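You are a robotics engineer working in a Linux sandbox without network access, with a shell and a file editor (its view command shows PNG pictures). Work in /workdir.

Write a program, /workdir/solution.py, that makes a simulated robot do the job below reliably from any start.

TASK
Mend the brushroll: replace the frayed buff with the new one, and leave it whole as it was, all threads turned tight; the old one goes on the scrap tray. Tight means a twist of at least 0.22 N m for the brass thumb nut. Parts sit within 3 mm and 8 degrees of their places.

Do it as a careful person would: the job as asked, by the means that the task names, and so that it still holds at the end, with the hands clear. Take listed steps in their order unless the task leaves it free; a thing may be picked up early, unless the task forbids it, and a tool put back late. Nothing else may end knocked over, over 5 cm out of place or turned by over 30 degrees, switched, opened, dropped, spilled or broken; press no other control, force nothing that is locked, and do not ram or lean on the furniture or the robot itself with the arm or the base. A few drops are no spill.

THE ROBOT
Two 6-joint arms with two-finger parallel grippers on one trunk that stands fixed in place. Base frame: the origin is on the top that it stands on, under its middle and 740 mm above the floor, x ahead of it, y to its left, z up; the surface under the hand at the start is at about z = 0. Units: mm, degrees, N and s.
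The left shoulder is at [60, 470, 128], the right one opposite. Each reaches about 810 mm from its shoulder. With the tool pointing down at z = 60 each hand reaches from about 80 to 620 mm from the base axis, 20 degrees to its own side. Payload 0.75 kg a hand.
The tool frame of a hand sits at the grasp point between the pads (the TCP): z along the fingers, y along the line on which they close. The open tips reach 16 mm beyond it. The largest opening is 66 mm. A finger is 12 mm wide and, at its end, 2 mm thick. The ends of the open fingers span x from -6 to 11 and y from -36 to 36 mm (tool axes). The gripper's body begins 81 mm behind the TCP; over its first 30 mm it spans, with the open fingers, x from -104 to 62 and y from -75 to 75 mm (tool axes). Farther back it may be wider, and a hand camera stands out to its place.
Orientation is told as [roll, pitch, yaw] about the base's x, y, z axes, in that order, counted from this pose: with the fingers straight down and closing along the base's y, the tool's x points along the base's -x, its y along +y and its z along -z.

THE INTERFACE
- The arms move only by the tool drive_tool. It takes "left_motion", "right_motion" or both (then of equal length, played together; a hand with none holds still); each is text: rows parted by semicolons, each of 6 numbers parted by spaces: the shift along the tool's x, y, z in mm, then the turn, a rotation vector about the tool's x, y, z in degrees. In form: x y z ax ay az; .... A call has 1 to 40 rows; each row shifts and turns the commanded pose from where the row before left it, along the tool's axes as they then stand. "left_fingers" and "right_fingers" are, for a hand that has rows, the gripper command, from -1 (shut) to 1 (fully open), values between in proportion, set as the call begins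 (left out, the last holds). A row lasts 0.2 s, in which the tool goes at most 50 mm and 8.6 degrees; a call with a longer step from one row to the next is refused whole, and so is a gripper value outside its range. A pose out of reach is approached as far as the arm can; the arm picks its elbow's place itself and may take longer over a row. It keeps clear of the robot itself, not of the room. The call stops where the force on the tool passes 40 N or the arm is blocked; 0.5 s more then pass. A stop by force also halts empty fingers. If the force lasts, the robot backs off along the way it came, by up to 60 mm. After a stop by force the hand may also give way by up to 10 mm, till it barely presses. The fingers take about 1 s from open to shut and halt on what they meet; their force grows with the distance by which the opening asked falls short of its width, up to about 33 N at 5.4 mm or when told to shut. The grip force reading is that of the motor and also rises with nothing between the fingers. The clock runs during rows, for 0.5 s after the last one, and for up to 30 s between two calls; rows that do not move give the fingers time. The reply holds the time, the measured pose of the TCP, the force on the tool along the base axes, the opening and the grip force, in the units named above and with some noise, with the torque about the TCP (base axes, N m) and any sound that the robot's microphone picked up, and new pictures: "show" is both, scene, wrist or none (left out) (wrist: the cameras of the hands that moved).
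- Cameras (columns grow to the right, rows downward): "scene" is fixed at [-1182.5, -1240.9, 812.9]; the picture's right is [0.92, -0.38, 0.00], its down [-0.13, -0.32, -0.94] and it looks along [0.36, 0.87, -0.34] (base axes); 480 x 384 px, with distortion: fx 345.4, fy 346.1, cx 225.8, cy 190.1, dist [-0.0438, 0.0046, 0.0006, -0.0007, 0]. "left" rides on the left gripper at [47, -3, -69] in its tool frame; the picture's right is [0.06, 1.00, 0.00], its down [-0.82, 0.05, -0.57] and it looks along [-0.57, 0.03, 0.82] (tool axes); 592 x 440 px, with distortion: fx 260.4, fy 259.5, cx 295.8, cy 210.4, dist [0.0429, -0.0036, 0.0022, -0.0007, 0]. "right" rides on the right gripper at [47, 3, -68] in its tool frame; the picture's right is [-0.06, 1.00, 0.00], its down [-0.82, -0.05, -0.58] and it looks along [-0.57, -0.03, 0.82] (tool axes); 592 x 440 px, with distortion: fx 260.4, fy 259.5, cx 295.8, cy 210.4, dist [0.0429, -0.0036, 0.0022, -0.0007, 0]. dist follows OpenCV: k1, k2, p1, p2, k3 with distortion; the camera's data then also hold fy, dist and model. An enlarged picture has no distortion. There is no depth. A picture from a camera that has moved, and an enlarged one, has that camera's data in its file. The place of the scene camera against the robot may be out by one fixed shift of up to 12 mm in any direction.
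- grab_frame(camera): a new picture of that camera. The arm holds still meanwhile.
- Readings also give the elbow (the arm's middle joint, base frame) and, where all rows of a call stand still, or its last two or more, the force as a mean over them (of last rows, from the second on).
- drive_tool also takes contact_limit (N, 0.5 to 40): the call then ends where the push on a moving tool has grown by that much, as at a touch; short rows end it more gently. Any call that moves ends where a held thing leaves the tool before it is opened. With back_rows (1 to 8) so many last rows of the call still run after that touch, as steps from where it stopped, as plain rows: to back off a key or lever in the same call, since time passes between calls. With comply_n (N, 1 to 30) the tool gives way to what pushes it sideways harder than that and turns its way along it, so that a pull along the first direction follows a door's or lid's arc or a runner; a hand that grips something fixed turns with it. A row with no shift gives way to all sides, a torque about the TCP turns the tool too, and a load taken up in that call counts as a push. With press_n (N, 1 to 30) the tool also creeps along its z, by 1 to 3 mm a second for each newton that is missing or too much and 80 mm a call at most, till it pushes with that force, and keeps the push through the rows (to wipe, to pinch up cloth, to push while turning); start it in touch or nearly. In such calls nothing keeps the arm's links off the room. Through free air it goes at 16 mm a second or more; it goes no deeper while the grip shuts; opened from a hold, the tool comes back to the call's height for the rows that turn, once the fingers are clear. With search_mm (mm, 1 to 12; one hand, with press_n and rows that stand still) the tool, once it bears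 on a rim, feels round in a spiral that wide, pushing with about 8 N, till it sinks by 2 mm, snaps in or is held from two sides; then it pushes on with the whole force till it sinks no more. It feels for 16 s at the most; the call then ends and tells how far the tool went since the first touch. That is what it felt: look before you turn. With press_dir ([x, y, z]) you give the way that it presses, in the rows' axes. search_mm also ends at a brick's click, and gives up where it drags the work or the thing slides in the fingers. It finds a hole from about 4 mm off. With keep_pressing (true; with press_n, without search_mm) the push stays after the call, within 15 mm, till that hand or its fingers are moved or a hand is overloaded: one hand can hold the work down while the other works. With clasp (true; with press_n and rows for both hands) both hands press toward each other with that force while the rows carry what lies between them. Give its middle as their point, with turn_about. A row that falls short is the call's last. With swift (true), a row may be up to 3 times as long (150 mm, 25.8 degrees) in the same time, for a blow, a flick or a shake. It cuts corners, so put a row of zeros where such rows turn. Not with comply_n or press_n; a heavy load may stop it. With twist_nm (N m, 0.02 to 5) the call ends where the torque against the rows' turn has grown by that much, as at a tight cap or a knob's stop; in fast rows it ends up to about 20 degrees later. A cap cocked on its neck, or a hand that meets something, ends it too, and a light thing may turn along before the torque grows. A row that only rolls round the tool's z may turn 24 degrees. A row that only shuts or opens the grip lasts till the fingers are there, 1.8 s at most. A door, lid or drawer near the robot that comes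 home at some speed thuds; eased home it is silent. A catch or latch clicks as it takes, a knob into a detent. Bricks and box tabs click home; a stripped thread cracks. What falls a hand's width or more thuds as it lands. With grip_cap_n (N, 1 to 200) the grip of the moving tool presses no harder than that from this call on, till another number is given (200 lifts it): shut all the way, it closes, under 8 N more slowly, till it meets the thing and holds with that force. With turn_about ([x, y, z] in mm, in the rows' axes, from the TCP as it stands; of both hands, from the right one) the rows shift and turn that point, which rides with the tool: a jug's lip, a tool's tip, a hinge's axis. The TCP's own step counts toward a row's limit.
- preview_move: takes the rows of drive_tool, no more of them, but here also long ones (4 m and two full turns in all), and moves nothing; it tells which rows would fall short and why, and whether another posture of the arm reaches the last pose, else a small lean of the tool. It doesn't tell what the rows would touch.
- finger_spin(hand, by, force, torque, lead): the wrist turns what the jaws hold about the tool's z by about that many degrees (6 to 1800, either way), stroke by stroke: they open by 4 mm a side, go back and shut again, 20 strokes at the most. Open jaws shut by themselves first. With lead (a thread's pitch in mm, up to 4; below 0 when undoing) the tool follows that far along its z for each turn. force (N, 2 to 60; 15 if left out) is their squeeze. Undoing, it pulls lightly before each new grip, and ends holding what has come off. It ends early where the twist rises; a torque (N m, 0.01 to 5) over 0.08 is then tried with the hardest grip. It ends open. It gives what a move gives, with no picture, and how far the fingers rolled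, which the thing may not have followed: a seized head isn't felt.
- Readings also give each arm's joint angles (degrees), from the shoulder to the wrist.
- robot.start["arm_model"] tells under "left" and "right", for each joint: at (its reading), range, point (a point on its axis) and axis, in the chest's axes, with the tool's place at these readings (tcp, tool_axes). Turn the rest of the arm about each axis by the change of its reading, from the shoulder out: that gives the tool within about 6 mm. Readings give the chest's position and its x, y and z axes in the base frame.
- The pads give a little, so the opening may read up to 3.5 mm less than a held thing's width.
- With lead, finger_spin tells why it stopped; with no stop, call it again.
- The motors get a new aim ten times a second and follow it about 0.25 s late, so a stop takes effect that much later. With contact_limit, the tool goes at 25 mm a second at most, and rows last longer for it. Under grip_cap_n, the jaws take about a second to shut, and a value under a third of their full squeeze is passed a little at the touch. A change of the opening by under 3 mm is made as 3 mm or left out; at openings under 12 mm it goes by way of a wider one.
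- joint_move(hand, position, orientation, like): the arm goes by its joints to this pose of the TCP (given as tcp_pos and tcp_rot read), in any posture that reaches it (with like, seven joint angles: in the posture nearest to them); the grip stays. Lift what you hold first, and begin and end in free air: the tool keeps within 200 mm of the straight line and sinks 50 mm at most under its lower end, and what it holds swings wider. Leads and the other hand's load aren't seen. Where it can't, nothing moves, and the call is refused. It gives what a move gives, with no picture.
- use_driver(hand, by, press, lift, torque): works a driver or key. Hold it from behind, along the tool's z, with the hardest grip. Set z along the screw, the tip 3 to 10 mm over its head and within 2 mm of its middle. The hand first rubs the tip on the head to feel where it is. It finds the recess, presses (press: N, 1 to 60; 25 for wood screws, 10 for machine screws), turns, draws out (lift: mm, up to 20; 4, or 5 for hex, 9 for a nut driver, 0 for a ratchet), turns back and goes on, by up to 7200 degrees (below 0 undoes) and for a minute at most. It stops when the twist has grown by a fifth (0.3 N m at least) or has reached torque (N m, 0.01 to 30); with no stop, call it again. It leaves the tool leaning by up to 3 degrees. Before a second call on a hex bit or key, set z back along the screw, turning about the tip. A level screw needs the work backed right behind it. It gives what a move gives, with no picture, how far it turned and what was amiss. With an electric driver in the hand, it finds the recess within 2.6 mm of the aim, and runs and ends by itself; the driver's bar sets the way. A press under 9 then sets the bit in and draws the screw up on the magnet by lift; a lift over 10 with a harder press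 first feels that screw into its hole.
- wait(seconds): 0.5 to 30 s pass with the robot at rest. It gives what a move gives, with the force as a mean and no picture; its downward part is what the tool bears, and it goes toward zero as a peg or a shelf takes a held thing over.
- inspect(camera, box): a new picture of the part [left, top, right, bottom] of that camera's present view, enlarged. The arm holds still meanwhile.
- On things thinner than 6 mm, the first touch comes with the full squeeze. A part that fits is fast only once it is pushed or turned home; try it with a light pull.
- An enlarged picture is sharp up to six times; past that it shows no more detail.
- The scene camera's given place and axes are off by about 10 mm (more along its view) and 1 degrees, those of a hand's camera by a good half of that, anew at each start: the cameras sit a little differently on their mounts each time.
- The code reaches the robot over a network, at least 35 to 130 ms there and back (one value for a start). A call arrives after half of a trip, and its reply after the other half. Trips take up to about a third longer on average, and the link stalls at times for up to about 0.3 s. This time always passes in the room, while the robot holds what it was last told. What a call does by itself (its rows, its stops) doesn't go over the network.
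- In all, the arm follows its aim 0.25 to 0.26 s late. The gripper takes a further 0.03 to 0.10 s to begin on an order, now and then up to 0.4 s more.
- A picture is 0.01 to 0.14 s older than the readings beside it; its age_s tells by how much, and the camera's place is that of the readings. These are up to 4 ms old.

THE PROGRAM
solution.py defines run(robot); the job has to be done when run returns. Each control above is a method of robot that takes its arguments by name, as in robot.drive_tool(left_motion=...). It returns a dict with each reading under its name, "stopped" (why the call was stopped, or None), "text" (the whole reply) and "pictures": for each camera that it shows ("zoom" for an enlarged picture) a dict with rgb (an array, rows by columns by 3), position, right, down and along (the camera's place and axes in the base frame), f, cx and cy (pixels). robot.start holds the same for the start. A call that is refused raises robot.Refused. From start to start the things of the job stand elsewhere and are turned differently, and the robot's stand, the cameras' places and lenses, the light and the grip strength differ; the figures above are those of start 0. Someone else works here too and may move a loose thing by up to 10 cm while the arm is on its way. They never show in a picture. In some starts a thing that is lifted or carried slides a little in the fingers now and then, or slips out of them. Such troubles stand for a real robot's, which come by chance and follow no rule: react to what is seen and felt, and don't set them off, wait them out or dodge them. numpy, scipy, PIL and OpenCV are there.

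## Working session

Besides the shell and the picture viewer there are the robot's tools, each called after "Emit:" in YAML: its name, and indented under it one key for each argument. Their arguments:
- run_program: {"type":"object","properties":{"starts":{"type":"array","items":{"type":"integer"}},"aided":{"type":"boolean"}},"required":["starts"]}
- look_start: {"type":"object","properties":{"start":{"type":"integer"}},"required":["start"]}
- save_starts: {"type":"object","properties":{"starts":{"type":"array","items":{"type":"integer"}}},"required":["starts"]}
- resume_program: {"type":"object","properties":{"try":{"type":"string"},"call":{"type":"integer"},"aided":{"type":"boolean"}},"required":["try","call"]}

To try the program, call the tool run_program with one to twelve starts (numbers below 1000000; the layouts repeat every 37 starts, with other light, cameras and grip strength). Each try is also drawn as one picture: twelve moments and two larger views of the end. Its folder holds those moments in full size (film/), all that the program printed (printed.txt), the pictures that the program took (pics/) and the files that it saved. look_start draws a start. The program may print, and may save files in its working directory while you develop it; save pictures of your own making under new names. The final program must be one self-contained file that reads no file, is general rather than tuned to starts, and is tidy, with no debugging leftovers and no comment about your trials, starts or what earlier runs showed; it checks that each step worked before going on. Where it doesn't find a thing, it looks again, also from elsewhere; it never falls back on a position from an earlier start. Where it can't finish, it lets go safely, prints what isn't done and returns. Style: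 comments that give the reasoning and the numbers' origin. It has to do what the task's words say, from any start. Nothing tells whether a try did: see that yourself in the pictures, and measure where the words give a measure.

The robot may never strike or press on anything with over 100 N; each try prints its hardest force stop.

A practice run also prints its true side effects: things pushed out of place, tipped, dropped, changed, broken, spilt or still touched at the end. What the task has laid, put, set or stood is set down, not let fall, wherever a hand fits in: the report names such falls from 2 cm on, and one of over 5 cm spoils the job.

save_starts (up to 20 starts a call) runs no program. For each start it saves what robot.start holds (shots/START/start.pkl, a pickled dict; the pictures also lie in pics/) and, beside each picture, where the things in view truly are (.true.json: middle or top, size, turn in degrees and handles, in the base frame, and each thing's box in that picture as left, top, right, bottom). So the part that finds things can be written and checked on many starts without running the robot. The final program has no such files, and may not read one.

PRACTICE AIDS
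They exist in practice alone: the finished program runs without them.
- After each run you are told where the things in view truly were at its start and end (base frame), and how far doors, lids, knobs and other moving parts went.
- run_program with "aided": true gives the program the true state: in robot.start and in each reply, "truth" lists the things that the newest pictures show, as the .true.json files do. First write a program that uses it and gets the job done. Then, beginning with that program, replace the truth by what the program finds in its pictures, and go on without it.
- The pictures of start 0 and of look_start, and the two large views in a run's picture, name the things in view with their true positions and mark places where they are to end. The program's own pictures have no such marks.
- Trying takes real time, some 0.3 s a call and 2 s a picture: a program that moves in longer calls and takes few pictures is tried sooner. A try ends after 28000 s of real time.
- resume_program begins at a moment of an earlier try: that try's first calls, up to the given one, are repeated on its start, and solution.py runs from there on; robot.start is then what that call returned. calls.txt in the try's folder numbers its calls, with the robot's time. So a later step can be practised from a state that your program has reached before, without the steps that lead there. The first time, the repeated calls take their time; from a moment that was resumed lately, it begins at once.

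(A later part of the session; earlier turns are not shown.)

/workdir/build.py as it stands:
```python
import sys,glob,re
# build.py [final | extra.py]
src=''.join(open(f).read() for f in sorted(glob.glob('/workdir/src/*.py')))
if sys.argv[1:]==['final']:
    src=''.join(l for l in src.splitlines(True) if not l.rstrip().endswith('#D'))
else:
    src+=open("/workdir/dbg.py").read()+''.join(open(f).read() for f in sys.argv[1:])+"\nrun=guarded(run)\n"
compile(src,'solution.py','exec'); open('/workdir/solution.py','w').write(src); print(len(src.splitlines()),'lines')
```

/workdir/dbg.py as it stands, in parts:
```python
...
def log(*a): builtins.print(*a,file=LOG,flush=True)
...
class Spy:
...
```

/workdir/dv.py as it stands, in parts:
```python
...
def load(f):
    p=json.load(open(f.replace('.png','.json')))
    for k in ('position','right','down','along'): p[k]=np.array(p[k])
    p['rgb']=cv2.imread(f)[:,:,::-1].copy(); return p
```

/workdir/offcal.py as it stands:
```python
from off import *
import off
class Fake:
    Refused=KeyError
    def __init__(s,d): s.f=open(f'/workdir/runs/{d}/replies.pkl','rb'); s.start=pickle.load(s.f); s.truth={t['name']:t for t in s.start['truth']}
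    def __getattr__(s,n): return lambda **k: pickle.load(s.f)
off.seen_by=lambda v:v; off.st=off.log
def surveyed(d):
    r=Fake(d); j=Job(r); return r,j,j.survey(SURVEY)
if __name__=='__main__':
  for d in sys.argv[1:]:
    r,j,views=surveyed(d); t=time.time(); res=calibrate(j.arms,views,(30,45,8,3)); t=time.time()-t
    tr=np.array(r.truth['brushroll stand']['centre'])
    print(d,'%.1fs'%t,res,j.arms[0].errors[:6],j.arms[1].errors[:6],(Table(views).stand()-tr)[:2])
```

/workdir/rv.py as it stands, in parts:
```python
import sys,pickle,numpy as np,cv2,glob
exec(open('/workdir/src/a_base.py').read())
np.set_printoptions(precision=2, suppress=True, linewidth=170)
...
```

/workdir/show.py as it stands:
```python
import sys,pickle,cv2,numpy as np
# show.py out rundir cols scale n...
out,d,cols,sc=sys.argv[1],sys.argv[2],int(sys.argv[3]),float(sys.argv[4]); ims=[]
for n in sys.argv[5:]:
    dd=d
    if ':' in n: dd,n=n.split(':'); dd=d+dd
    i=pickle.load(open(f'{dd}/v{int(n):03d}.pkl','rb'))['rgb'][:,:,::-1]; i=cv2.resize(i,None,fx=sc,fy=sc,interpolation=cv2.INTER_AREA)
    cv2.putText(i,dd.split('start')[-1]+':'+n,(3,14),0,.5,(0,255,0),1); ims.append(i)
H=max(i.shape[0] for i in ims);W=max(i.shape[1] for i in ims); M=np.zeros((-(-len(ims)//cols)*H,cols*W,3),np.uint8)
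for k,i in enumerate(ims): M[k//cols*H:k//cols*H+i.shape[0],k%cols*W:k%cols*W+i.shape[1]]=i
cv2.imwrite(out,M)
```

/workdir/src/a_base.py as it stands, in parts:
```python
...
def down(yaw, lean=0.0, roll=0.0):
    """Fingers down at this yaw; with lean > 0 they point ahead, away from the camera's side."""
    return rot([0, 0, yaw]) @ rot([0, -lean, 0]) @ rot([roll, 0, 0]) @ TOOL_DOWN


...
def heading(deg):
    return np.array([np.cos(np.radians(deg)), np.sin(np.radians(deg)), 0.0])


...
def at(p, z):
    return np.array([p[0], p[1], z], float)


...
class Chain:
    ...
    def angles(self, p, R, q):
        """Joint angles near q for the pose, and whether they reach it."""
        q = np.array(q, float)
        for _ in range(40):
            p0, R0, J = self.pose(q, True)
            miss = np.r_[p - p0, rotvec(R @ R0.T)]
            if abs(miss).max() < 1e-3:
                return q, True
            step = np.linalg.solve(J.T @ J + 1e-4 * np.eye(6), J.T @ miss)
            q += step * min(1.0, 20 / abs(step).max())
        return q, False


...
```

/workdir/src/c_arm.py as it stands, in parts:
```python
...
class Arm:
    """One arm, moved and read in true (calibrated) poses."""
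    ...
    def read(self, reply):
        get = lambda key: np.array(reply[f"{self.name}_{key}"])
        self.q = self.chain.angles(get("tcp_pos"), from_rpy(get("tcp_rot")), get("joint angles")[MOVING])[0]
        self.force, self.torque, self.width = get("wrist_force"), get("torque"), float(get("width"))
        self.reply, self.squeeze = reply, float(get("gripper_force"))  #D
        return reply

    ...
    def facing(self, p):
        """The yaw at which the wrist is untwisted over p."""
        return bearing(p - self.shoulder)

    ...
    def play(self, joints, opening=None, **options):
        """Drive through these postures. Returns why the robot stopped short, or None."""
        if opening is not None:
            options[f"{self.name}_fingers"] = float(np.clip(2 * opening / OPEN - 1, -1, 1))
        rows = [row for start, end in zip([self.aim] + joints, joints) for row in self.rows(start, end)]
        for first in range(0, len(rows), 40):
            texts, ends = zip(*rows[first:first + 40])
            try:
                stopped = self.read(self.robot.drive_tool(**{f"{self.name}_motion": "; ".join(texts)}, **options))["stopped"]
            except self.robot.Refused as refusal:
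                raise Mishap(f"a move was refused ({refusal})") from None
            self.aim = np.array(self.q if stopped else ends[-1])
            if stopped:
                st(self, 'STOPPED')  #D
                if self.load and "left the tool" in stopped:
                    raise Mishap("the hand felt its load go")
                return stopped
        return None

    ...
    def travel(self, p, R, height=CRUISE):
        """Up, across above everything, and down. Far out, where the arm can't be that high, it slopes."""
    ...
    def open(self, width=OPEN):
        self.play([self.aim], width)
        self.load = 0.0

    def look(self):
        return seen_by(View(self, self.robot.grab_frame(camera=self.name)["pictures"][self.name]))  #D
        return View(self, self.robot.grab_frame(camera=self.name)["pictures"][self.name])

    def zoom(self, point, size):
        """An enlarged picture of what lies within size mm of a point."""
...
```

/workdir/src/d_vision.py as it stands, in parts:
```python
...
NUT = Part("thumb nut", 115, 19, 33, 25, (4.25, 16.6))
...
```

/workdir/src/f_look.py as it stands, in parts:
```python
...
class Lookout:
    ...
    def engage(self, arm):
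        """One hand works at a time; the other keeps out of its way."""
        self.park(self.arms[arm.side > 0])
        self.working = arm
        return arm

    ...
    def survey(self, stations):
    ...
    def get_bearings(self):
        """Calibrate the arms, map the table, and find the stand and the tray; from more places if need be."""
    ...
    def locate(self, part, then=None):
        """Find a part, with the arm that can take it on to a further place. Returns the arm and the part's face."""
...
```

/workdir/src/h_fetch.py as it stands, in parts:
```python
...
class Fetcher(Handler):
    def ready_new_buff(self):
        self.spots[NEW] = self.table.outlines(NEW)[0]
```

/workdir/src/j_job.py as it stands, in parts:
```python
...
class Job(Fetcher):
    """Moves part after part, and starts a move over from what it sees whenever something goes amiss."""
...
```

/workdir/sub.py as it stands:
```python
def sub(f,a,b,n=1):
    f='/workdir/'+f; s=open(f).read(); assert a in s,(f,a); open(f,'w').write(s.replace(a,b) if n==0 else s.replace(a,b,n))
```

```bash
cd /workdir && cat >> dbg.py <<'E'
def fresh(robot,old):
    "a new Job in the middle of an earlier try"
    now=robot.start; robot=Spy(robot); robot.start=pickle.load(open('/workdir/runs/%s/replies.pkl'%old,'rb')); j=Job(robot)
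    for a in j.arms: a.read(now); a.aim=a.q.copy()
    return robot,j
E
cat > e21.py <<'E'
def run(robot):
    robot,j=fresh(robot,'033_start8'); j.get_bearings(); j.ready_new_buff(); j.locate(NUT)
E
python build.py e21.py
```

```text
1243 lines
```

Emit:
resume_program:
  try: "033_start8"
  call: 103
  aided: true

```text
start 8: the program ran to its end; ended at 456 s after 95 calls; force stops 0; side effects: none; picture: runs/035_start8/film.png
truly, at the start (base frame, mm): brushroll stand middle [261.0, 62.0, 65.0], turned -11.0 degrees; black bristle ring middle [261.0, 62.0, 40.0], turned -11.0 degrees; black bristle ring middle [261.0, 62.0, 58.0], turned -11.0 degrees; buff middle [170.0, 107.0, 9.0], turned -38.0 degrees; tan bristle ring middle [261.0, 62.0, 94.0], turned -11.0 degrees; clamping flange middle [261.0, 62.0, 109.0], turned -11.0 degrees; brass thumb nut middle [261.0, 62.0, 124.0], turned -11.0 degrees; frayed buff middle [261.0, 62.0, 76.0], turned -11.0 degrees; scrap tray middle [242.0, -286.0, 12.0], turned -176.0 degrees; brushroll leaflet middle [522.0, 124.0, 133.0], turned -88.0 degrees; moose cut-out middle [230.0, 405.0, 41.0], turned -92.0 degrees; gift box leaflet middle [543.0, -330.0, 133.0], turned 88.0 degrees; forest cut-out middle [401.0, 421.0, 58.0], turned -92.0 degrees; fir cut-out middle [317.0, 454.0, 59.0], turned -92.0 degrees; shortbread middle [341.0, -477.0, 10.0], turned -7.0 degrees; green gift box right front ear middle [684.0, -105.0, 2.0], turned to -0.0 degrees (shut 90.0, open 0.0)
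truly, at the end (base frame, mm): brushroll stand middle [261.0, 62.0, 65.0], turned -11.0 degrees; black bristle ring middle [261.0, 62.0, 40.0], turned -11.0 degrees; black bristle ring middle [261.0, 62.0, 58.0], turned -11.0 degrees; buff middle [170.0, 107.0, 9.0], turned -38.0 degrees; tan bristle ring middle [261.0, 62.0, 94.0], turned -11.0 degrees; clamping flange middle [261.0, 62.0, 109.0], turned -11.0 degrees; frayed buff middle [261.0, 62.0, 76.0], turned -11.0 degrees; scrap tray middle [242.0, -286.0, 12.0], turned -176.0 degrees; brushroll leaflet middle [522.0, 124.0, 133.0], turned -88.0 degrees; shortbread middle [341.0, -477.0, 10.0], turned -7.0 degrees; gift box leaflet middle [543.0, -330.0, 133.0], turned 88.0 degrees; moose cut-out middle [230.0, 405.0, 41.0], turned -92.0 degrees; forest cut-out middle [401.0, 421.0, 58.0], turned -92.0 degrees
truly, parts that move: green gift box right front ear turns from 90 (shut) to 0 (open) degrees: -0 at the start, -0 to -0 on the way, -0 at the end
CRASH Trouble('the thumb nut is nowhere to be seen')
```

```bash
cd /workdir && ./lg 035_start8 'glide' | cut -c1-140 | head -50
```

```text
 TRUE brushroll stand [261.0, 62.0, 65.0] -11.0 0
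 TRUE buff [170.0, 107.0, 9.0] -38.0 0
 TRUE tan bristle ring [261.0, 62.0, 94.0] -11.0 0
 TRUE clamping flange [261.0, 62.0, 109.0] -11.0 0
 TRUE frayed buff [261.0, 62.0, 76.0] -11.0 0
 TRUE scrap tray [242.0, -286.0, 12.0] -176.0 0
calib 0.2466550092535529 3521 [-0.77 -0.52 0.37 2.37 -1.16 -1.57 -1.66 -1.31 5.58 0.35 -0.48 0.12] [-1.44 -0.49 0.34 4.12 -0.68 1.08 1.89 2.
stand [262. 62. 0.] tray [ 246. -286. 0.]
 SEE sight v017 thumb nut [261.2 68.5 142.0] n [-0. -0.01 1. ] share 0.74 score 0.71 y0 side -10.8
 SEE sight v017 thumb nut [261.2 68.5 142.0] n [ 0. -0.01 1. ] share 0.75 score 0.74 y0 side -10.7
 SEE sight v017 thumb nut [260.6 69.0 147.8] n [-0.29 -0.03 0.96] share 0.57 score 0.62 y0 side -7.9
 SEE sight v018 thumb nut [265.2 60.9 142.4] n [ 0.01 -0.05 1. ] share 0.67 score 0.63 y0 side -11.0
 SEE sight v018 thumb nut [265.3 61.3 142.8] n [0.04 0.08 1. ] share 0.62 score 0.63 y0 side -11.1
 SEE sight v018 thumb nut [265.2 60.9 142.4] n [-0. -0.03 1. ] share 0.69 score 0.48 y0 side -11.0
outlines [array([178., 104., 19.])]
 SEE sight v022 thumb nut [261.1 68.0 142.7] n [-0. -0.02 1. ] share 0.77 score 0.71 y0 side -11.3
 SEE sight v022 thumb nut [261.1 68.0 142.7] n [-0. -0.02 1. ] share 0.78 score 0.74 y0 side -11.3
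 SEE sight v022 thumb nut [260.4 68.5 150.0] n [-0.33 -0.07 0.94] share 0.63 score 0.61 y0 side -7.3
 SEE sight v023 thumb nut [264.6 61.2 142.4] n [-0. -0.03 1. ] share 0.67 score 0.64 y0 side -11.0
 SEE sight v023 thumb nut [264.6 61.3 142.5] n [-0. 0. 1.] share 0.68 score 0.65 y0 side -11.0
 SEE sight v023 thumb nut [264.6 61.3 142.5] n [ 0. -0. 1.] share 0.68 score 0.47 y0 side -11.0
calib 0.2420468511492441 3106 [-0.74 -0.47 0.34 2.3 -1.15 -1.54 -1.5 -1.15 5.34 0.36 -0.46 0.12] [-1.42 -0.53 0.28 4.13 -0.66 1.13 1.8 2.87 
stand [262. 62. 0.] tray [ 246. -286. 0.]
outlines [array([154., 250., 19.]), array([326., 526., 19.])]
 SEE sight v040 thumb nut [154.5 250.6 14.3] n [ 0.09 -0.15 0.98] share 0.65 score 0.86 y1 side -25.4
 SEE sight v041 thumb nut [154.5 251.3 14.3] n [ 0.05 -0.01 1. ] share 0.53 score 0.48 y0 side 19.0
 SEE sight v042 thumb nut [340.4 511.7 19.5] n [-0.03 0.09 1. ] share 0.35 score 0.22 y0 side 19.3
 SEE sight v043 thumb nut [341.4 511.0 18.6] n [-0.17 -0.28 0.95] share 0.46 score 0.23 y0 side 30.2
 SEE sight v044 thumb nut [261.3 68.6 142.5] n [-0. -0.02 1. ] share 0.78 score 0.70 y0 side -11.3
 SEE sight v044 thumb nut [261.3 68.6 142.5] n [-0. -0.02 1. ] share 0.78 score 0.74 y0 side -11.3
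 SEE sight v044 thumb nut [260.5 69.2 150.7] n [-0.34 -0.05 0.94] share 0.67 score 0.60 y0 side -7.5
 SEE sight v045 thumb nut [265.1 61.2 142.5] n [-0. -0.03 1. ] share 0.68 score 0.65 y0 side -11.0
 SEE sight v045 thumb nut [265.2 61.4 142.5] n [0.01 0.01 1. ] share 0.67 score 0.65 y0 side -11.0
 SEE sight v045 thumb nut [265.2 61.3 142.5] n [0. 0. 1.] share 0.67 score 0.48 y0 side -11.0
Traceback (most recent call last):
 File "solution.py", line 1231, in g
 try: f(robot)
 ~^^^^^^^
 File "solution.py", line 1241, in run
 robot,j=fresh(robot,'033_start8'); j.get_bearings(); j.ready_new_buff(); j.locate(NUT)
 ~~~~~~~~^^^^^
 File "solution.py", line 872, in locate
 raise Trouble(f"the {part.name} is nowhere to be seen")
<run_path>.Trouble: the thumb nut is nowhere to be seen
```

```bash
cd /workdir && python show.py m1.png runs/035_start8 3 0.6 40 41 27 26 19 20
```

```text
(no output)
```

View /workdir/m1.png

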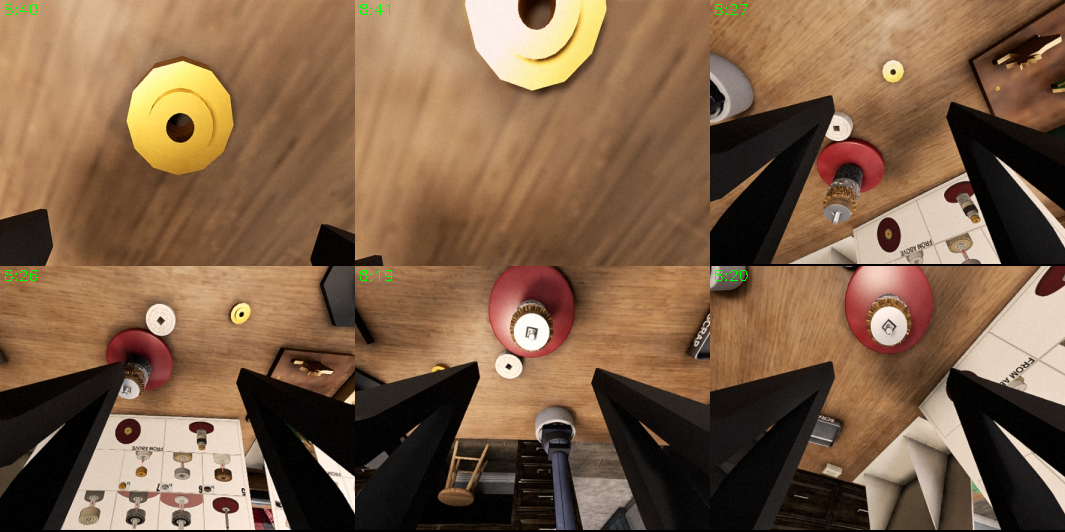

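```bash
cd /workdir && cat > e22.py <<'E'
FAR=[(260,380,260,0,0),(260,520,260,10,0),(230,680,260,50,0),(330,640,260,20,5),(330,760,260,45,5),(120,760,260,80,0),(0,250,260,-110,0)]
def run(robot):
    robot=Spy(robot); j=Job(robot); j.get_bearings()
    log(j.arms[0].chain.limits, j.arms[0].chain.axes, j.arms[0].chain.points)
    n=int(os.getcwd().split('start')[-1]); P=np.array({12:[152,276,27],14:[330,357,43],29:[343,752,27]}[n%37],float)
    j.survey(FAR); a=j.engage(j.arms[0]); log(COUNT)
    for t in (-120,0,120):
        y=a.facing(P)+t; a.travel(at(P,170)-45*heading(y),down(y)); a.look(); a.zoom(P,60)
E
python build.py e22.py
```

```text
1249 lines
```

Emit:
run_program:
  starts: [12,14,29]
  aided: true

```text
start 12: the program ran to its end; ended at 165 s after 76 calls; force stops 0; side effects: none; picture: runs/036_start12/film.png
truly, at the start (base frame, mm): brushroll stand middle [220.0, 49.0, 65.0], turned -108.0 degrees; black bristle ring middle [220.0, 49.0, 40.0], turned -108.0 degrees; black bristle ring middle [220.0, 49.0, 58.0], turned -108.0 degrees; buff middle [152.0, 276.0, 27.0], turned 176.0 degrees; tan bristle ring middle [220.0, 49.0, 94.0], turned -108.0 degrees; clamping flange middle [220.0, 49.0, 109.0], turned -108.0 degrees; brass thumb nut middle [220.0, 49.0, 124.0], turned -108.0 degrees; frayed buff middle [220.0, 49.0, 76.0], turned -108.0 degrees; scrap tray middle [222.0, -227.0, 12.0], turned 130.0 degrees; brushroll leaflet middle [516.0, 67.0, 133.0], turned -84.0 degrees; moose cut-out middle [215.0, 335.0, 41.0], turned -89.0 degrees; fir cut-out middle [299.0, 389.0, 59.0], turned -89.0 degrees; forest cut-out middle [384.0, 360.0, 58.0], turned -89.0 degrees; gift box leaflet middle [561.0, -384.0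, 133.0], turned 91.0 degrees; green gift box right front ear middle [692.0, -153.0, 2.0], turned to -0.0 degrees (shut 90.0, open 0.0)
truly, at the end (base frame, mm): brushroll stand middle [220.0, 49.0, 65.0], turned -108.0 degrees; black bristle ring middle [220.0, 49.0, 40.0], turned -108.0 degrees; black bristle ring middle [220.0, 49.0, 58.0], turned -108.0 degrees; buff middle [152.0, 276.0, 27.0], turned 176.0 degrees; tan bristle ring middle [220.0, 49.0, 94.0], turned -108.0 degrees; clamping flange middle [220.0, 49.0, 109.0], turned -108.0 degrees; brass thumb nut middle [220.0, 49.0, 124.0], turned -108.0 degrees; frayed buff middle [220.0, 49.0, 76.0], turned -108.0 degrees; scrap tray middle [222.0, -227.0, 12.0], turned 130.0 degrees; slotted scene base middle [267.0, 558.0, 15.0], turned -89.0 degrees; moose cut-out middle [215.0, 335.0, 41.0], turned -89.0 degrees; fir cut-out middle [299.0, 389.0, 59.0], turned -89.0 degrees; shortbread middle [366.0, -541.0, 10.0], turned -4.0 degrees
truly, parts that move: green gift box right front ear turns from 90 (shut) to 0 (open) degrees: -0 at the start, -0 to -0 on the way, -0 at the end

start 14: the program ran to its end; ended at 156 s after 76 calls; force stops 0; side effects: none; picture: runs/036_start14/film.png
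truly, at the start (base frame, mm): brushroll stand middle [199.0, -19.0, 65.0], turned -115.0 degrees; black bristle ring middle [199.0, -19.0, 40.0], turned -115.0 degrees; black bristle ring middle [199.0, -19.0, 58.0], turned -115.0 degrees; buff middle [330.0, 357.0, 43.0], turned 93.0 degrees; tan bristle ring middle [199.0, -19.0, 94.0], turned -115.0 degrees; clamping flange middle [199.0, -19.0, 109.0], turned -115.0 degrees; frayed buff middle [199.0, -19.0, 76.0], turned -115.0 degrees; scrap tray middle [345.0, -274.0, 12.0], turned 43.0 degrees; brushroll leaflet middle [526.0, 30.0, 133.0], turned -88.0 degrees; forest cut-out middle [396.0, 340.0, 58.0], turned -92.0 degrees; moose cut-out middle [232.0, 321.0, 41.0], turned -92.0 degrees; fir cut-out middle [312.0, 371.0, 59.0], turned -92.0 degrees; gift box leaflet middle [547.0, -412.0, 133.0], turned 88.0 degrees
truly, at the end (base frame, mm): brushroll stand middle [199.0, -19.0, 65.0], turned -115.0 degrees; black bristle ring middle [199.0, -19.0, 40.0], turned -115.0 degrees; black bristle ring middle [199.0, -19.0, 58.0], turned -115.0 degrees; buff middle [330.0, 357.0, 43.0], turned 93.0 degrees; tan bristle ring middle [199.0, -19.0, 94.0], turned -115.0 degrees; frayed buff middle [199.0, -19.0, 76.0], turned -115.0 degrees; scrap tray middle [345.0, -274.0, 12.0], turned 43.0 degrees; moose cut-out middle [232.0, 321.0, 41.0], turned -92.0 degrees; shortbread middle [345.0, -561.0, 10.0], turned -7.0 degrees; slotted scene base middle [294.0, 542.0, 15.0], turned -92.0 degrees; fir cut-out middle [312.0, 371.0, 59.0], turned -92.0 degrees

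start 29: the program ran to its end; ended at 148 s after 76 calls; force stops 0; side effects: none; picture: runs/036_start29/film.png
truly, at the start (base frame, mm): brushroll stand middle [270.0, -20.0, 65.0], turned -157.0 degrees; black bristle ring middle [270.0, -20.0, 40.0], turned -157.0 degrees; black bristle ring middle [270.0, -20.0, 58.0], turned -157.0 degrees; buff middle [343.0, 752.0, 27.0], turned -11.0 degrees; tan bristle ring middle [270.0, -20.0, 94.0], turned -157.0 degrees; clamping flange middle [270.0, -20.0, 109.0], turned -157.0 degrees; brass thumb nut middle [270.0, -20.0, 124.0], turned -157.0 degrees; frayed buff middle [270.0, -20.0, 76.0], turned -157.0 degrees; scrap tray middle [229.0, -213.0, 12.0], turned -107.0 degrees; gift box leaflet middle [530.0, -314.0, 133.0], turned 88.0 degrees; brushroll leaflet middle [527.0, 181.0, 133.0], turned -90.0 degrees; shortbread middle [329.0, -463.0, 10.0], turned -7.0 degrees; green gift box right side middle [667.0, -192.0, 2.0], turned to 0.0 degrees (shut 90.0, open 0.0); green gift box right front ear middle [670.0, -89.0, 2.0], turned to -0.0 degrees (shut 90.0, open 0.0); moose cut-out middle [213.0, 419.0, 41.0], turned -92.0 degrees
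truly, at the end (base frame, mm): brushroll stand middle [270.0, -20.0, 65.0], turned -157.0 degrees; black bristle ring middle [270.0, -20.0, 40.0], turned -157.0 degrees; black bristle ring middle [270.0, -20.0, 58.0], turned -157.0 degrees; buff middle [343.0, 752.0, 27.0], turned -11.0 degrees; tan bristle ring middle [270.0, -20.0, 94.0], turned -157.0 degrees; clamping flange middle [270.0, -20.0, 109.0], turned -157.0 degrees; brass thumb nut middle [270.0, -20.0, 124.0], turned -157.0 degrees; frayed buff middle [270.0, -20.0, 76.0], turned -157.0 degrees; scrap tray middle [229.0, -213.0, 12.0], turned -107.0 degrees; moose cut-out middle [213.0, 419.0, 41.0], turned -92.0 degrees; shortbread middle [329.0, -463.0, 10.0], turned -7.0 degrees; slotted scene base middle [275.0, 639.0, 15.0], turned -92.0 degrees; forest cut-out middle [384.0, 436.0, 58.0], turned -92.0 degrees
truly, parts that move: green gift box right side turns from 90 (shut) to 0 (open) degrees: 0 at the start, 0 to 0 on the way, 0 at the end; green gift box right front ear turns from 90 (shut) to 0 (open) degrees: -0 at the start, -0 to -0 on the way, -0 at the end
```

```bash
cd /workdir && grep -v TRUE runs/036_start29/log.txt | cut -c1-100; grep -h "TRUE buff" runs/036*/log.txt; python show.py m1.png runs/036_start 4 0.55 12:31 12:32 12:34 12:36 14:31 14:32 14:34 14:36 29:31 29:32 29:34 29:36
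```

```text
calib 0.17105960388850983 1936 [ 1.57  0.41 -0.28 -1.82 -1.33 -0.56 -9.13  4.56  2.28 -0.04 -0.04 -0
stand [266. -20.   0.] tray [ 224. -216.    0.]
[[-175.  175.]
 [-104.   70.]
 [   2.  178.]
 [-175.  175.]
 [-105.  126.]
 [-175.  175.]] [[ 0.    0.   -1.  ]
 [ 0.88  0.47  0.  ]
 [ 0.88  0.47  0.  ]
 [-0.44  0.83 -0.34]
 [ 0.88  0.47 -0.  ]
 [ 0.01 -0.02  1.  ]] [[ 59.9 470.1  80.1]
 [ 59.9 470.1 128.1]
 [155.2 290.1 356.3]
 [243.4 123.8 423.9]
 [287.4  40.6 457.6]
 [286.1  42.9 352.9]]
      TEXT c48 left hand out of reach, approached as far as the arm can: row 40 (row 40: joint 1 at 
      TEXT c49 left hand out of reach, approached as far as the arm can: row 3 (row 3: joint 1 at it
      TEXT c51 left hand out of reach, approached as far as the arm can: row 4 (row 4: joint 5 at it
      TEXT c64 right hand out of reach, approached as far as the arm can: row 38 (row 38: joint 1 at
      TEXT c65 right hand out of reach, approached as far as the arm can: row 2 (row 2: joint 1 at i
      TEXT c67 right hand out of reach, approached as far as the arm can: row 3 (row 3: joint 1 at i
[30, 67]
      TEXT c68 left hand out of reach, approached as far as the arm can: row 3 (row 3: joint 5 at it
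      TEXT c71 left hand out of reach, approached as far as the arm can: row 1 (row 1: joint 5 at it
      TEXT c74 left hand out of reach, approached as far as the arm can: row 1 (row 1: joint 5 at it
      TRUE buff [152.0, 276.0, 27.0] 176.0 90
      TRUE buff [330.0, 357.0, 43.0] 93.0 88
      TRUE buff [343.0, 752.0, 27.0] -11.0 90
```

View /workdir/m1.png

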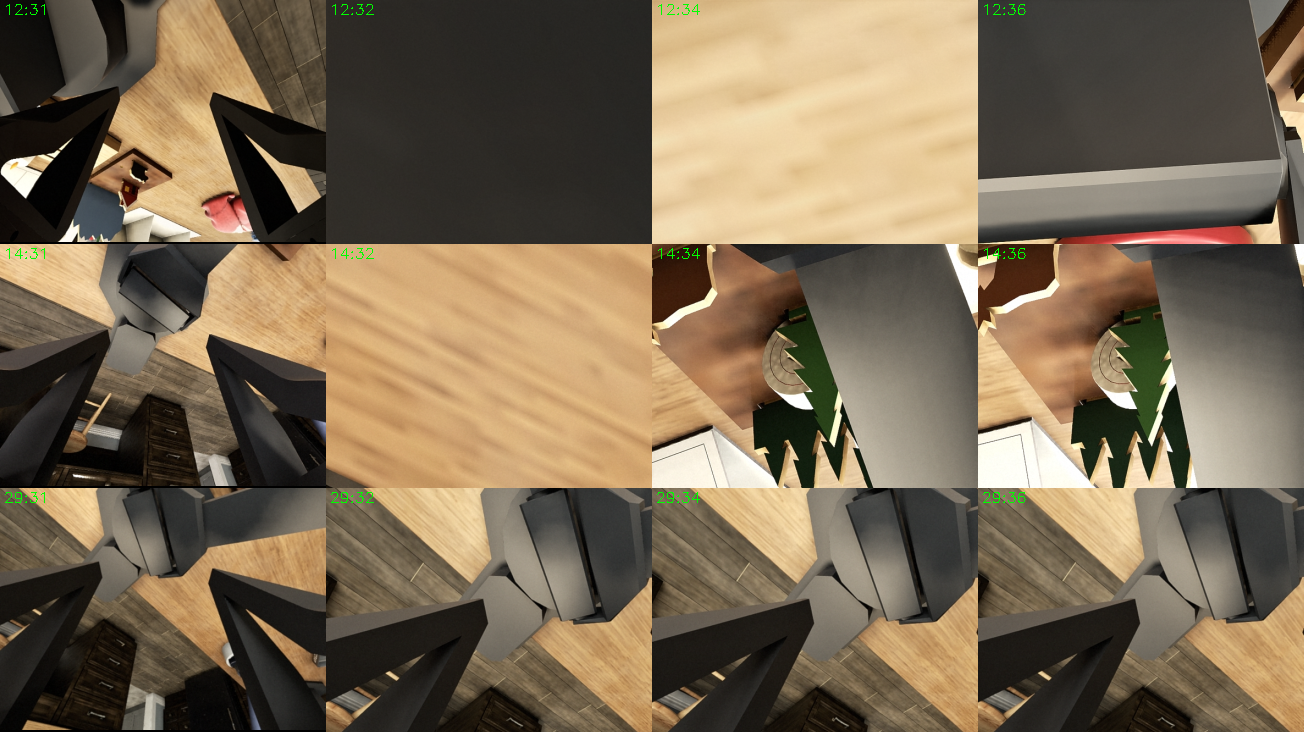

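```bash
cd /workdir && python - <<'E'
from sub import *
sub('src/a_base.py','''                return q, True
''','''                return q, bool(((q > self.limits[:, 0]) & (q < self.limits[:, 1])).all())
''')
sub('src/a_base.py','and whether they reach it.','and whether they reach it within their ranges.')
sub('src/c_arm.py','''            self.aim = np.array(self.q if stopped else ends[-1])
''','''            if not stopped and abs(ends[-1] - self.q).max() > 12:
                stopped = "it fell far short"
            self.aim = np.array(self.q if stopped else ends[-1])
''')
sub('e22.py',',(0,250,260,-110,0)]',',(260,560,260,-60,0)]')
E
grep -m2 "TEXT" runs/036_start29/log.txt; python - <<'E'
from offcal import *
r=Fake('036_start29'); a=Arm(r,'left')
for z in (20,100,180,260):
    q=a.q; out=[]
    for rad in range(300,60,-20):
        q,ok=a.chain.angles(at(a.shoulder+rad*heading(-50),z),down(-50),q); out.append('%d:%s'%(rad,'ok' if ok else q.round()))
    print(z,*out)
E
python build.py e22.py
```

```text
      TEXT c48 left hand out of reach, approached as far as the arm can: row 40 (row 40: joint 1 at its end (1 is at the shoulder); short by 3.0 mm and 2.0 degrees)
      TEXT c49 left hand out of reach, approached as far as the arm can: row 3 (row 3: joint 1 at its end (1 is at the shoulder); short by 4.0 mm and 4.0 degrees)
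20 300:ok 280:ok 260:ok 240:ok 220:ok 200:ok 180:ok 160:ok 140:ok 120:ok 100:ok 80:ok
100 300:ok 280:ok 260:ok 240:ok 220:ok 200:ok 180:ok 160:ok 140:ok 120:ok 100:ok 80:ok
180 300:ok 280:ok 260:ok 240:ok 220:ok 200:ok 180:ok 160:ok 140:ok 120:ok 100:ok 80:ok
260 300:ok 280:ok 260:ok 240:ok 220:ok 200:ok 180:ok 160:ok 140:ok 120:ok 100:ok 80:ok
1251 lines
```

Emit:
run_program:
  starts: [12,14,29]
  aided: true

```text
start 12: the program ran to its end; ended at 165 s after 74 calls; force stops 0; side effects: none; picture: runs/037_start12/film.png
truly, at the start (base frame, mm): brushroll stand middle [220.0, 49.0, 65.0], turned -108.0 degrees; black bristle ring middle [220.0, 49.0, 40.0], turned -108.0 degrees; black bristle ring middle [220.0, 49.0, 58.0], turned -108.0 degrees; buff middle [152.0, 276.0, 27.0], turned 176.0 degrees; tan bristle ring middle [220.0, 49.0, 94.0], turned -108.0 degrees; clamping flange middle [220.0, 49.0, 109.0], turned -108.0 degrees; brass thumb nut middle [220.0, 49.0, 124.0], turned -108.0 degrees; frayed buff middle [220.0, 49.0, 76.0], turned -108.0 degrees; scrap tray middle [222.0, -227.0, 12.0], turned 130.0 degrees; brushroll leaflet middle [516.0, 67.0, 133.0], turned -84.0 degrees; moose cut-out middle [215.0, 335.0, 41.0], turned -89.0 degrees; fir cut-out middle [299.0, 389.0, 59.0], turned -89.0 degrees; forest cut-out middle [384.0, 360.0, 58.0], turned -89.0 degrees; gift box leaflet middle [561.0, -384.0, 133.0], turned 91.0 degrees; green gift box right front ear middle [692.0, -153.0, 2.0], turned to -0.0 degrees (shut 90.0, open 0.0)
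truly, at the end (base frame, mm): brushroll stand middle [220.0, 49.0, 65.0], turned -108.0 degrees; black bristle ring middle [220.0, 49.0, 40.0], turned -108.0 degrees; black bristle ring middle [220.0, 49.0, 58.0], turned -108.0 degrees; buff middle [152.0, 276.0, 27.0], turned 176.0 degrees; tan bristle ring middle [220.0, 49.0, 94.0], turned -108.0 degrees; clamping flange middle [220.0, 49.0, 109.0], turned -108.0 degrees; brass thumb nut middle [220.0, 49.0, 124.0], turned -108.0 degrees; frayed buff middle [220.0, 49.0, 76.0], turned -108.0 degrees; scrap tray middle [222.0, -227.0, 12.0], turned 130.0 degrees; moose cut-out middle [215.0, 335.0, 41.0], turned -89.0 degrees; fir cut-out middle [299.0, 389.0, 59.0], turned -89.0 degrees; forest cut-out middle [384.0, 360.0, 58.0], turned -89.0 degrees; shortbread middle [366.0, -541.0, 10.0], turned -4.0 degrees; slotted scene base middle [267.0, 558.0, 15.0], turned -89.0 degrees; gift box leaflet middle [561.0, -384.0, 133.0], turned 91.0 degrees; flameless candle middle [398.0, 530.0, 23.0], turned -89.0 degrees
truly, parts that move: green gift box right front ear turns from 90 (shut) to 0 (open) degrees: -0 at the start, -0 to -0 on the way, -0 at the end

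start 14: the program ran to its end; ended at 166 s after 74 calls; force stops 0; side effects: none; picture: runs/037_start14/film.png
truly, at the start (base frame, mm): brushroll stand middle [199.0, -19.0, 65.0], turned -115.0 degrees; black bristle ring middle [199.0, -19.0, 40.0], turned -115.0 degrees; black bristle ring middle [199.0, -19.0, 58.0], turned -115.0 degrees; buff middle [330.0, 357.0, 43.0], turned 93.0 degrees; tan bristle ring middle [199.0, -19.0, 94.0], turned -115.0 degrees; clamping flange middle [199.0, -19.0, 109.0], turned -115.0 degrees; frayed buff middle [199.0, -19.0, 76.0], turned -115.0 degrees; scrap tray middle [345.0, -274.0, 12.0], turned 43.0 degrees; brushroll leaflet middle [526.0, 30.0, 133.0], turned -88.0 degrees; forest cut-out middle [396.0, 340.0, 58.0], turned -92.0 degrees; moose cut-out middle [232.0, 321.0, 41.0], turned -92.0 degrees; fir cut-out middle [312.0, 371.0, 59.0], turned -92.0 degrees; gift box leaflet middle [547.0, -412.0, 133.0], turned 88.0 degrees
truly, at the end (base frame, mm): brushroll stand middle [199.0, -19.0, 65.0], turned -115.0 degrees; black bristle ring middle [199.0, -19.0, 40.0], turned -115.0 degrees; black bristle ring middle [199.0, -19.0, 58.0], turned -115.0 degrees; buff middle [330.0, 357.0, 43.0], turned 93.0 degrees; tan bristle ring middle [199.0, -19.0, 94.0], turned -115.0 degrees; frayed buff middle [199.0, -19.0, 76.0], turned -115.0 degrees; scrap tray middle [345.0, -274.0, 12.0], turned 43.0 degrees; fir cut-out middle [312.0, 371.0, 59.0], turned -92.0 degrees; forest cut-out middle [396.0, 340.0, 58.0], turned -92.0 degrees; moose cut-out middle [232.0, 321.0, 41.0], turned -92.0 degrees; flameless candle middle [423.0, 507.0, 23.0], turned -92.0 degrees; slotted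 scene base middle [294.0, 542.0, 15.0], turned -92.0 degrees; forest scene leaflet middle [578.0, 532.0, 133.0], turned -92.0 degrees; shortbread middle [345.0, -561.0, 10.0], turned -7.0 degrees; brushroll leaflet middle [526.0, 30.0, 133.0], turned -88.0 degrees; gift box leaflet middle [547.0, -412.0, 133.0], turned 88.0 degrees

start 29: the program ran to its end; ended at 163 s after 74 calls; force stops 0; side effects: none; picture: runs/037_start29/film.png
truly, at the start (base frame, mm): brushroll stand middle [270.0, -20.0, 65.0], turned -157.0 degrees; black bristle ring middle [270.0, -20.0, 40.0], turned -157.0 degrees; black bristle ring middle [270.0, -20.0, 58.0], turned -157.0 degrees; buff middle [343.0, 752.0, 27.0], turned -11.0 degrees; tan bristle ring middle [270.0, -20.0, 94.0], turned -157.0 degrees; clamping flange middle [270.0, -20.0, 109.0], turned -157.0 degrees; brass thumb nut middle [270.0, -20.0, 124.0], turned -157.0 degrees; frayed buff middle [270.0, -20.0, 76.0], turned -157.0 degrees; scrap tray middle [229.0, -213.0, 12.0], turned -107.0 degrees; gift box leaflet middle [530.0, -314.0, 133.0], turned 88.0 degrees; brushroll leaflet middle [527.0, 181.0, 133.0], turned -90.0 degrees; shortbread middle [329.0, -463.0, 10.0], turned -7.0 degrees; green gift box right side middle [667.0, -192.0, 2.0], turned to 0.0 degrees (shut 90.0, open 0.0); green gift box right front ear middle [670.0, -89.0, 2.0], turned to -0.0 degrees (shut 90.0, open 0.0); moose cut-out middle [213.0, 419.0, 41.0], turned -92.0 degrees
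truly, at the end (base frame, mm): brushroll stand middle [270.0, -20.0, 65.0], turned -157.0 degrees; black bristle ring middle [270.0, -20.0, 40.0], turned -157.0 degrees; black bristle ring middle [270.0, -20.0, 58.0], turned -157.0 degrees; buff middle [343.0, 752.0, 27.0], turned -11.0 degrees; tan bristle ring middle [270.0, -20.0, 94.0], turned -157.0 degrees; clamping flange middle [270.0, -20.0, 109.0], turned -157.0 degrees; brass thumb nut middle [270.0, -20.0, 124.0], turned -157.0 degrees; frayed buff middle [270.0, -20.0, 76.0], turned -157.0 degrees; scrap tray middle [229.0, -213.0, 12.0], turned -107.0 degrees; flameless candle middle [404.0, 605.0, 23.0], turned -92.0 degrees; slotted scene base middle [275.0, 639.0, 15.0], turned -92.0 degrees; forest scene leaflet middle [559.0, 631.0, 133.0], turned -92.0 degrees; shortbread middle [329.0, -463.0, 10.0], turned -7.0 degrees; forest cut-out middle [384.0, 436.0, 58.0], turned -92.0 degrees; gift box leaflet middle [530.0, -314.0, 133.0], turned 88.0 degrees; moose cut-out middle [213.0, 419.0, 41.0], turned -92.0 degrees
truly, parts that move: green gift box right side turns from 90 (shut) to 0 (open) degrees: 0 at the start, 0 to 0 on the way, 0 at the end; green gift box right front ear turns from 90 (shut) to 0 (open) degrees: -0 at the start, -0 to -0 on the way, -0 at the end
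```

```bash
cd /workdir && grep -h "TEXT\|Mishap" runs/037*/log.txt | cut -c1-200; python show.py m1.png runs/037_start 4 0.55 12:31 12:32 12:34 12:36 14:31 14:32 14:34 14:36 29:31 29:32 29:34 29:36
```

```text
(no output)
```

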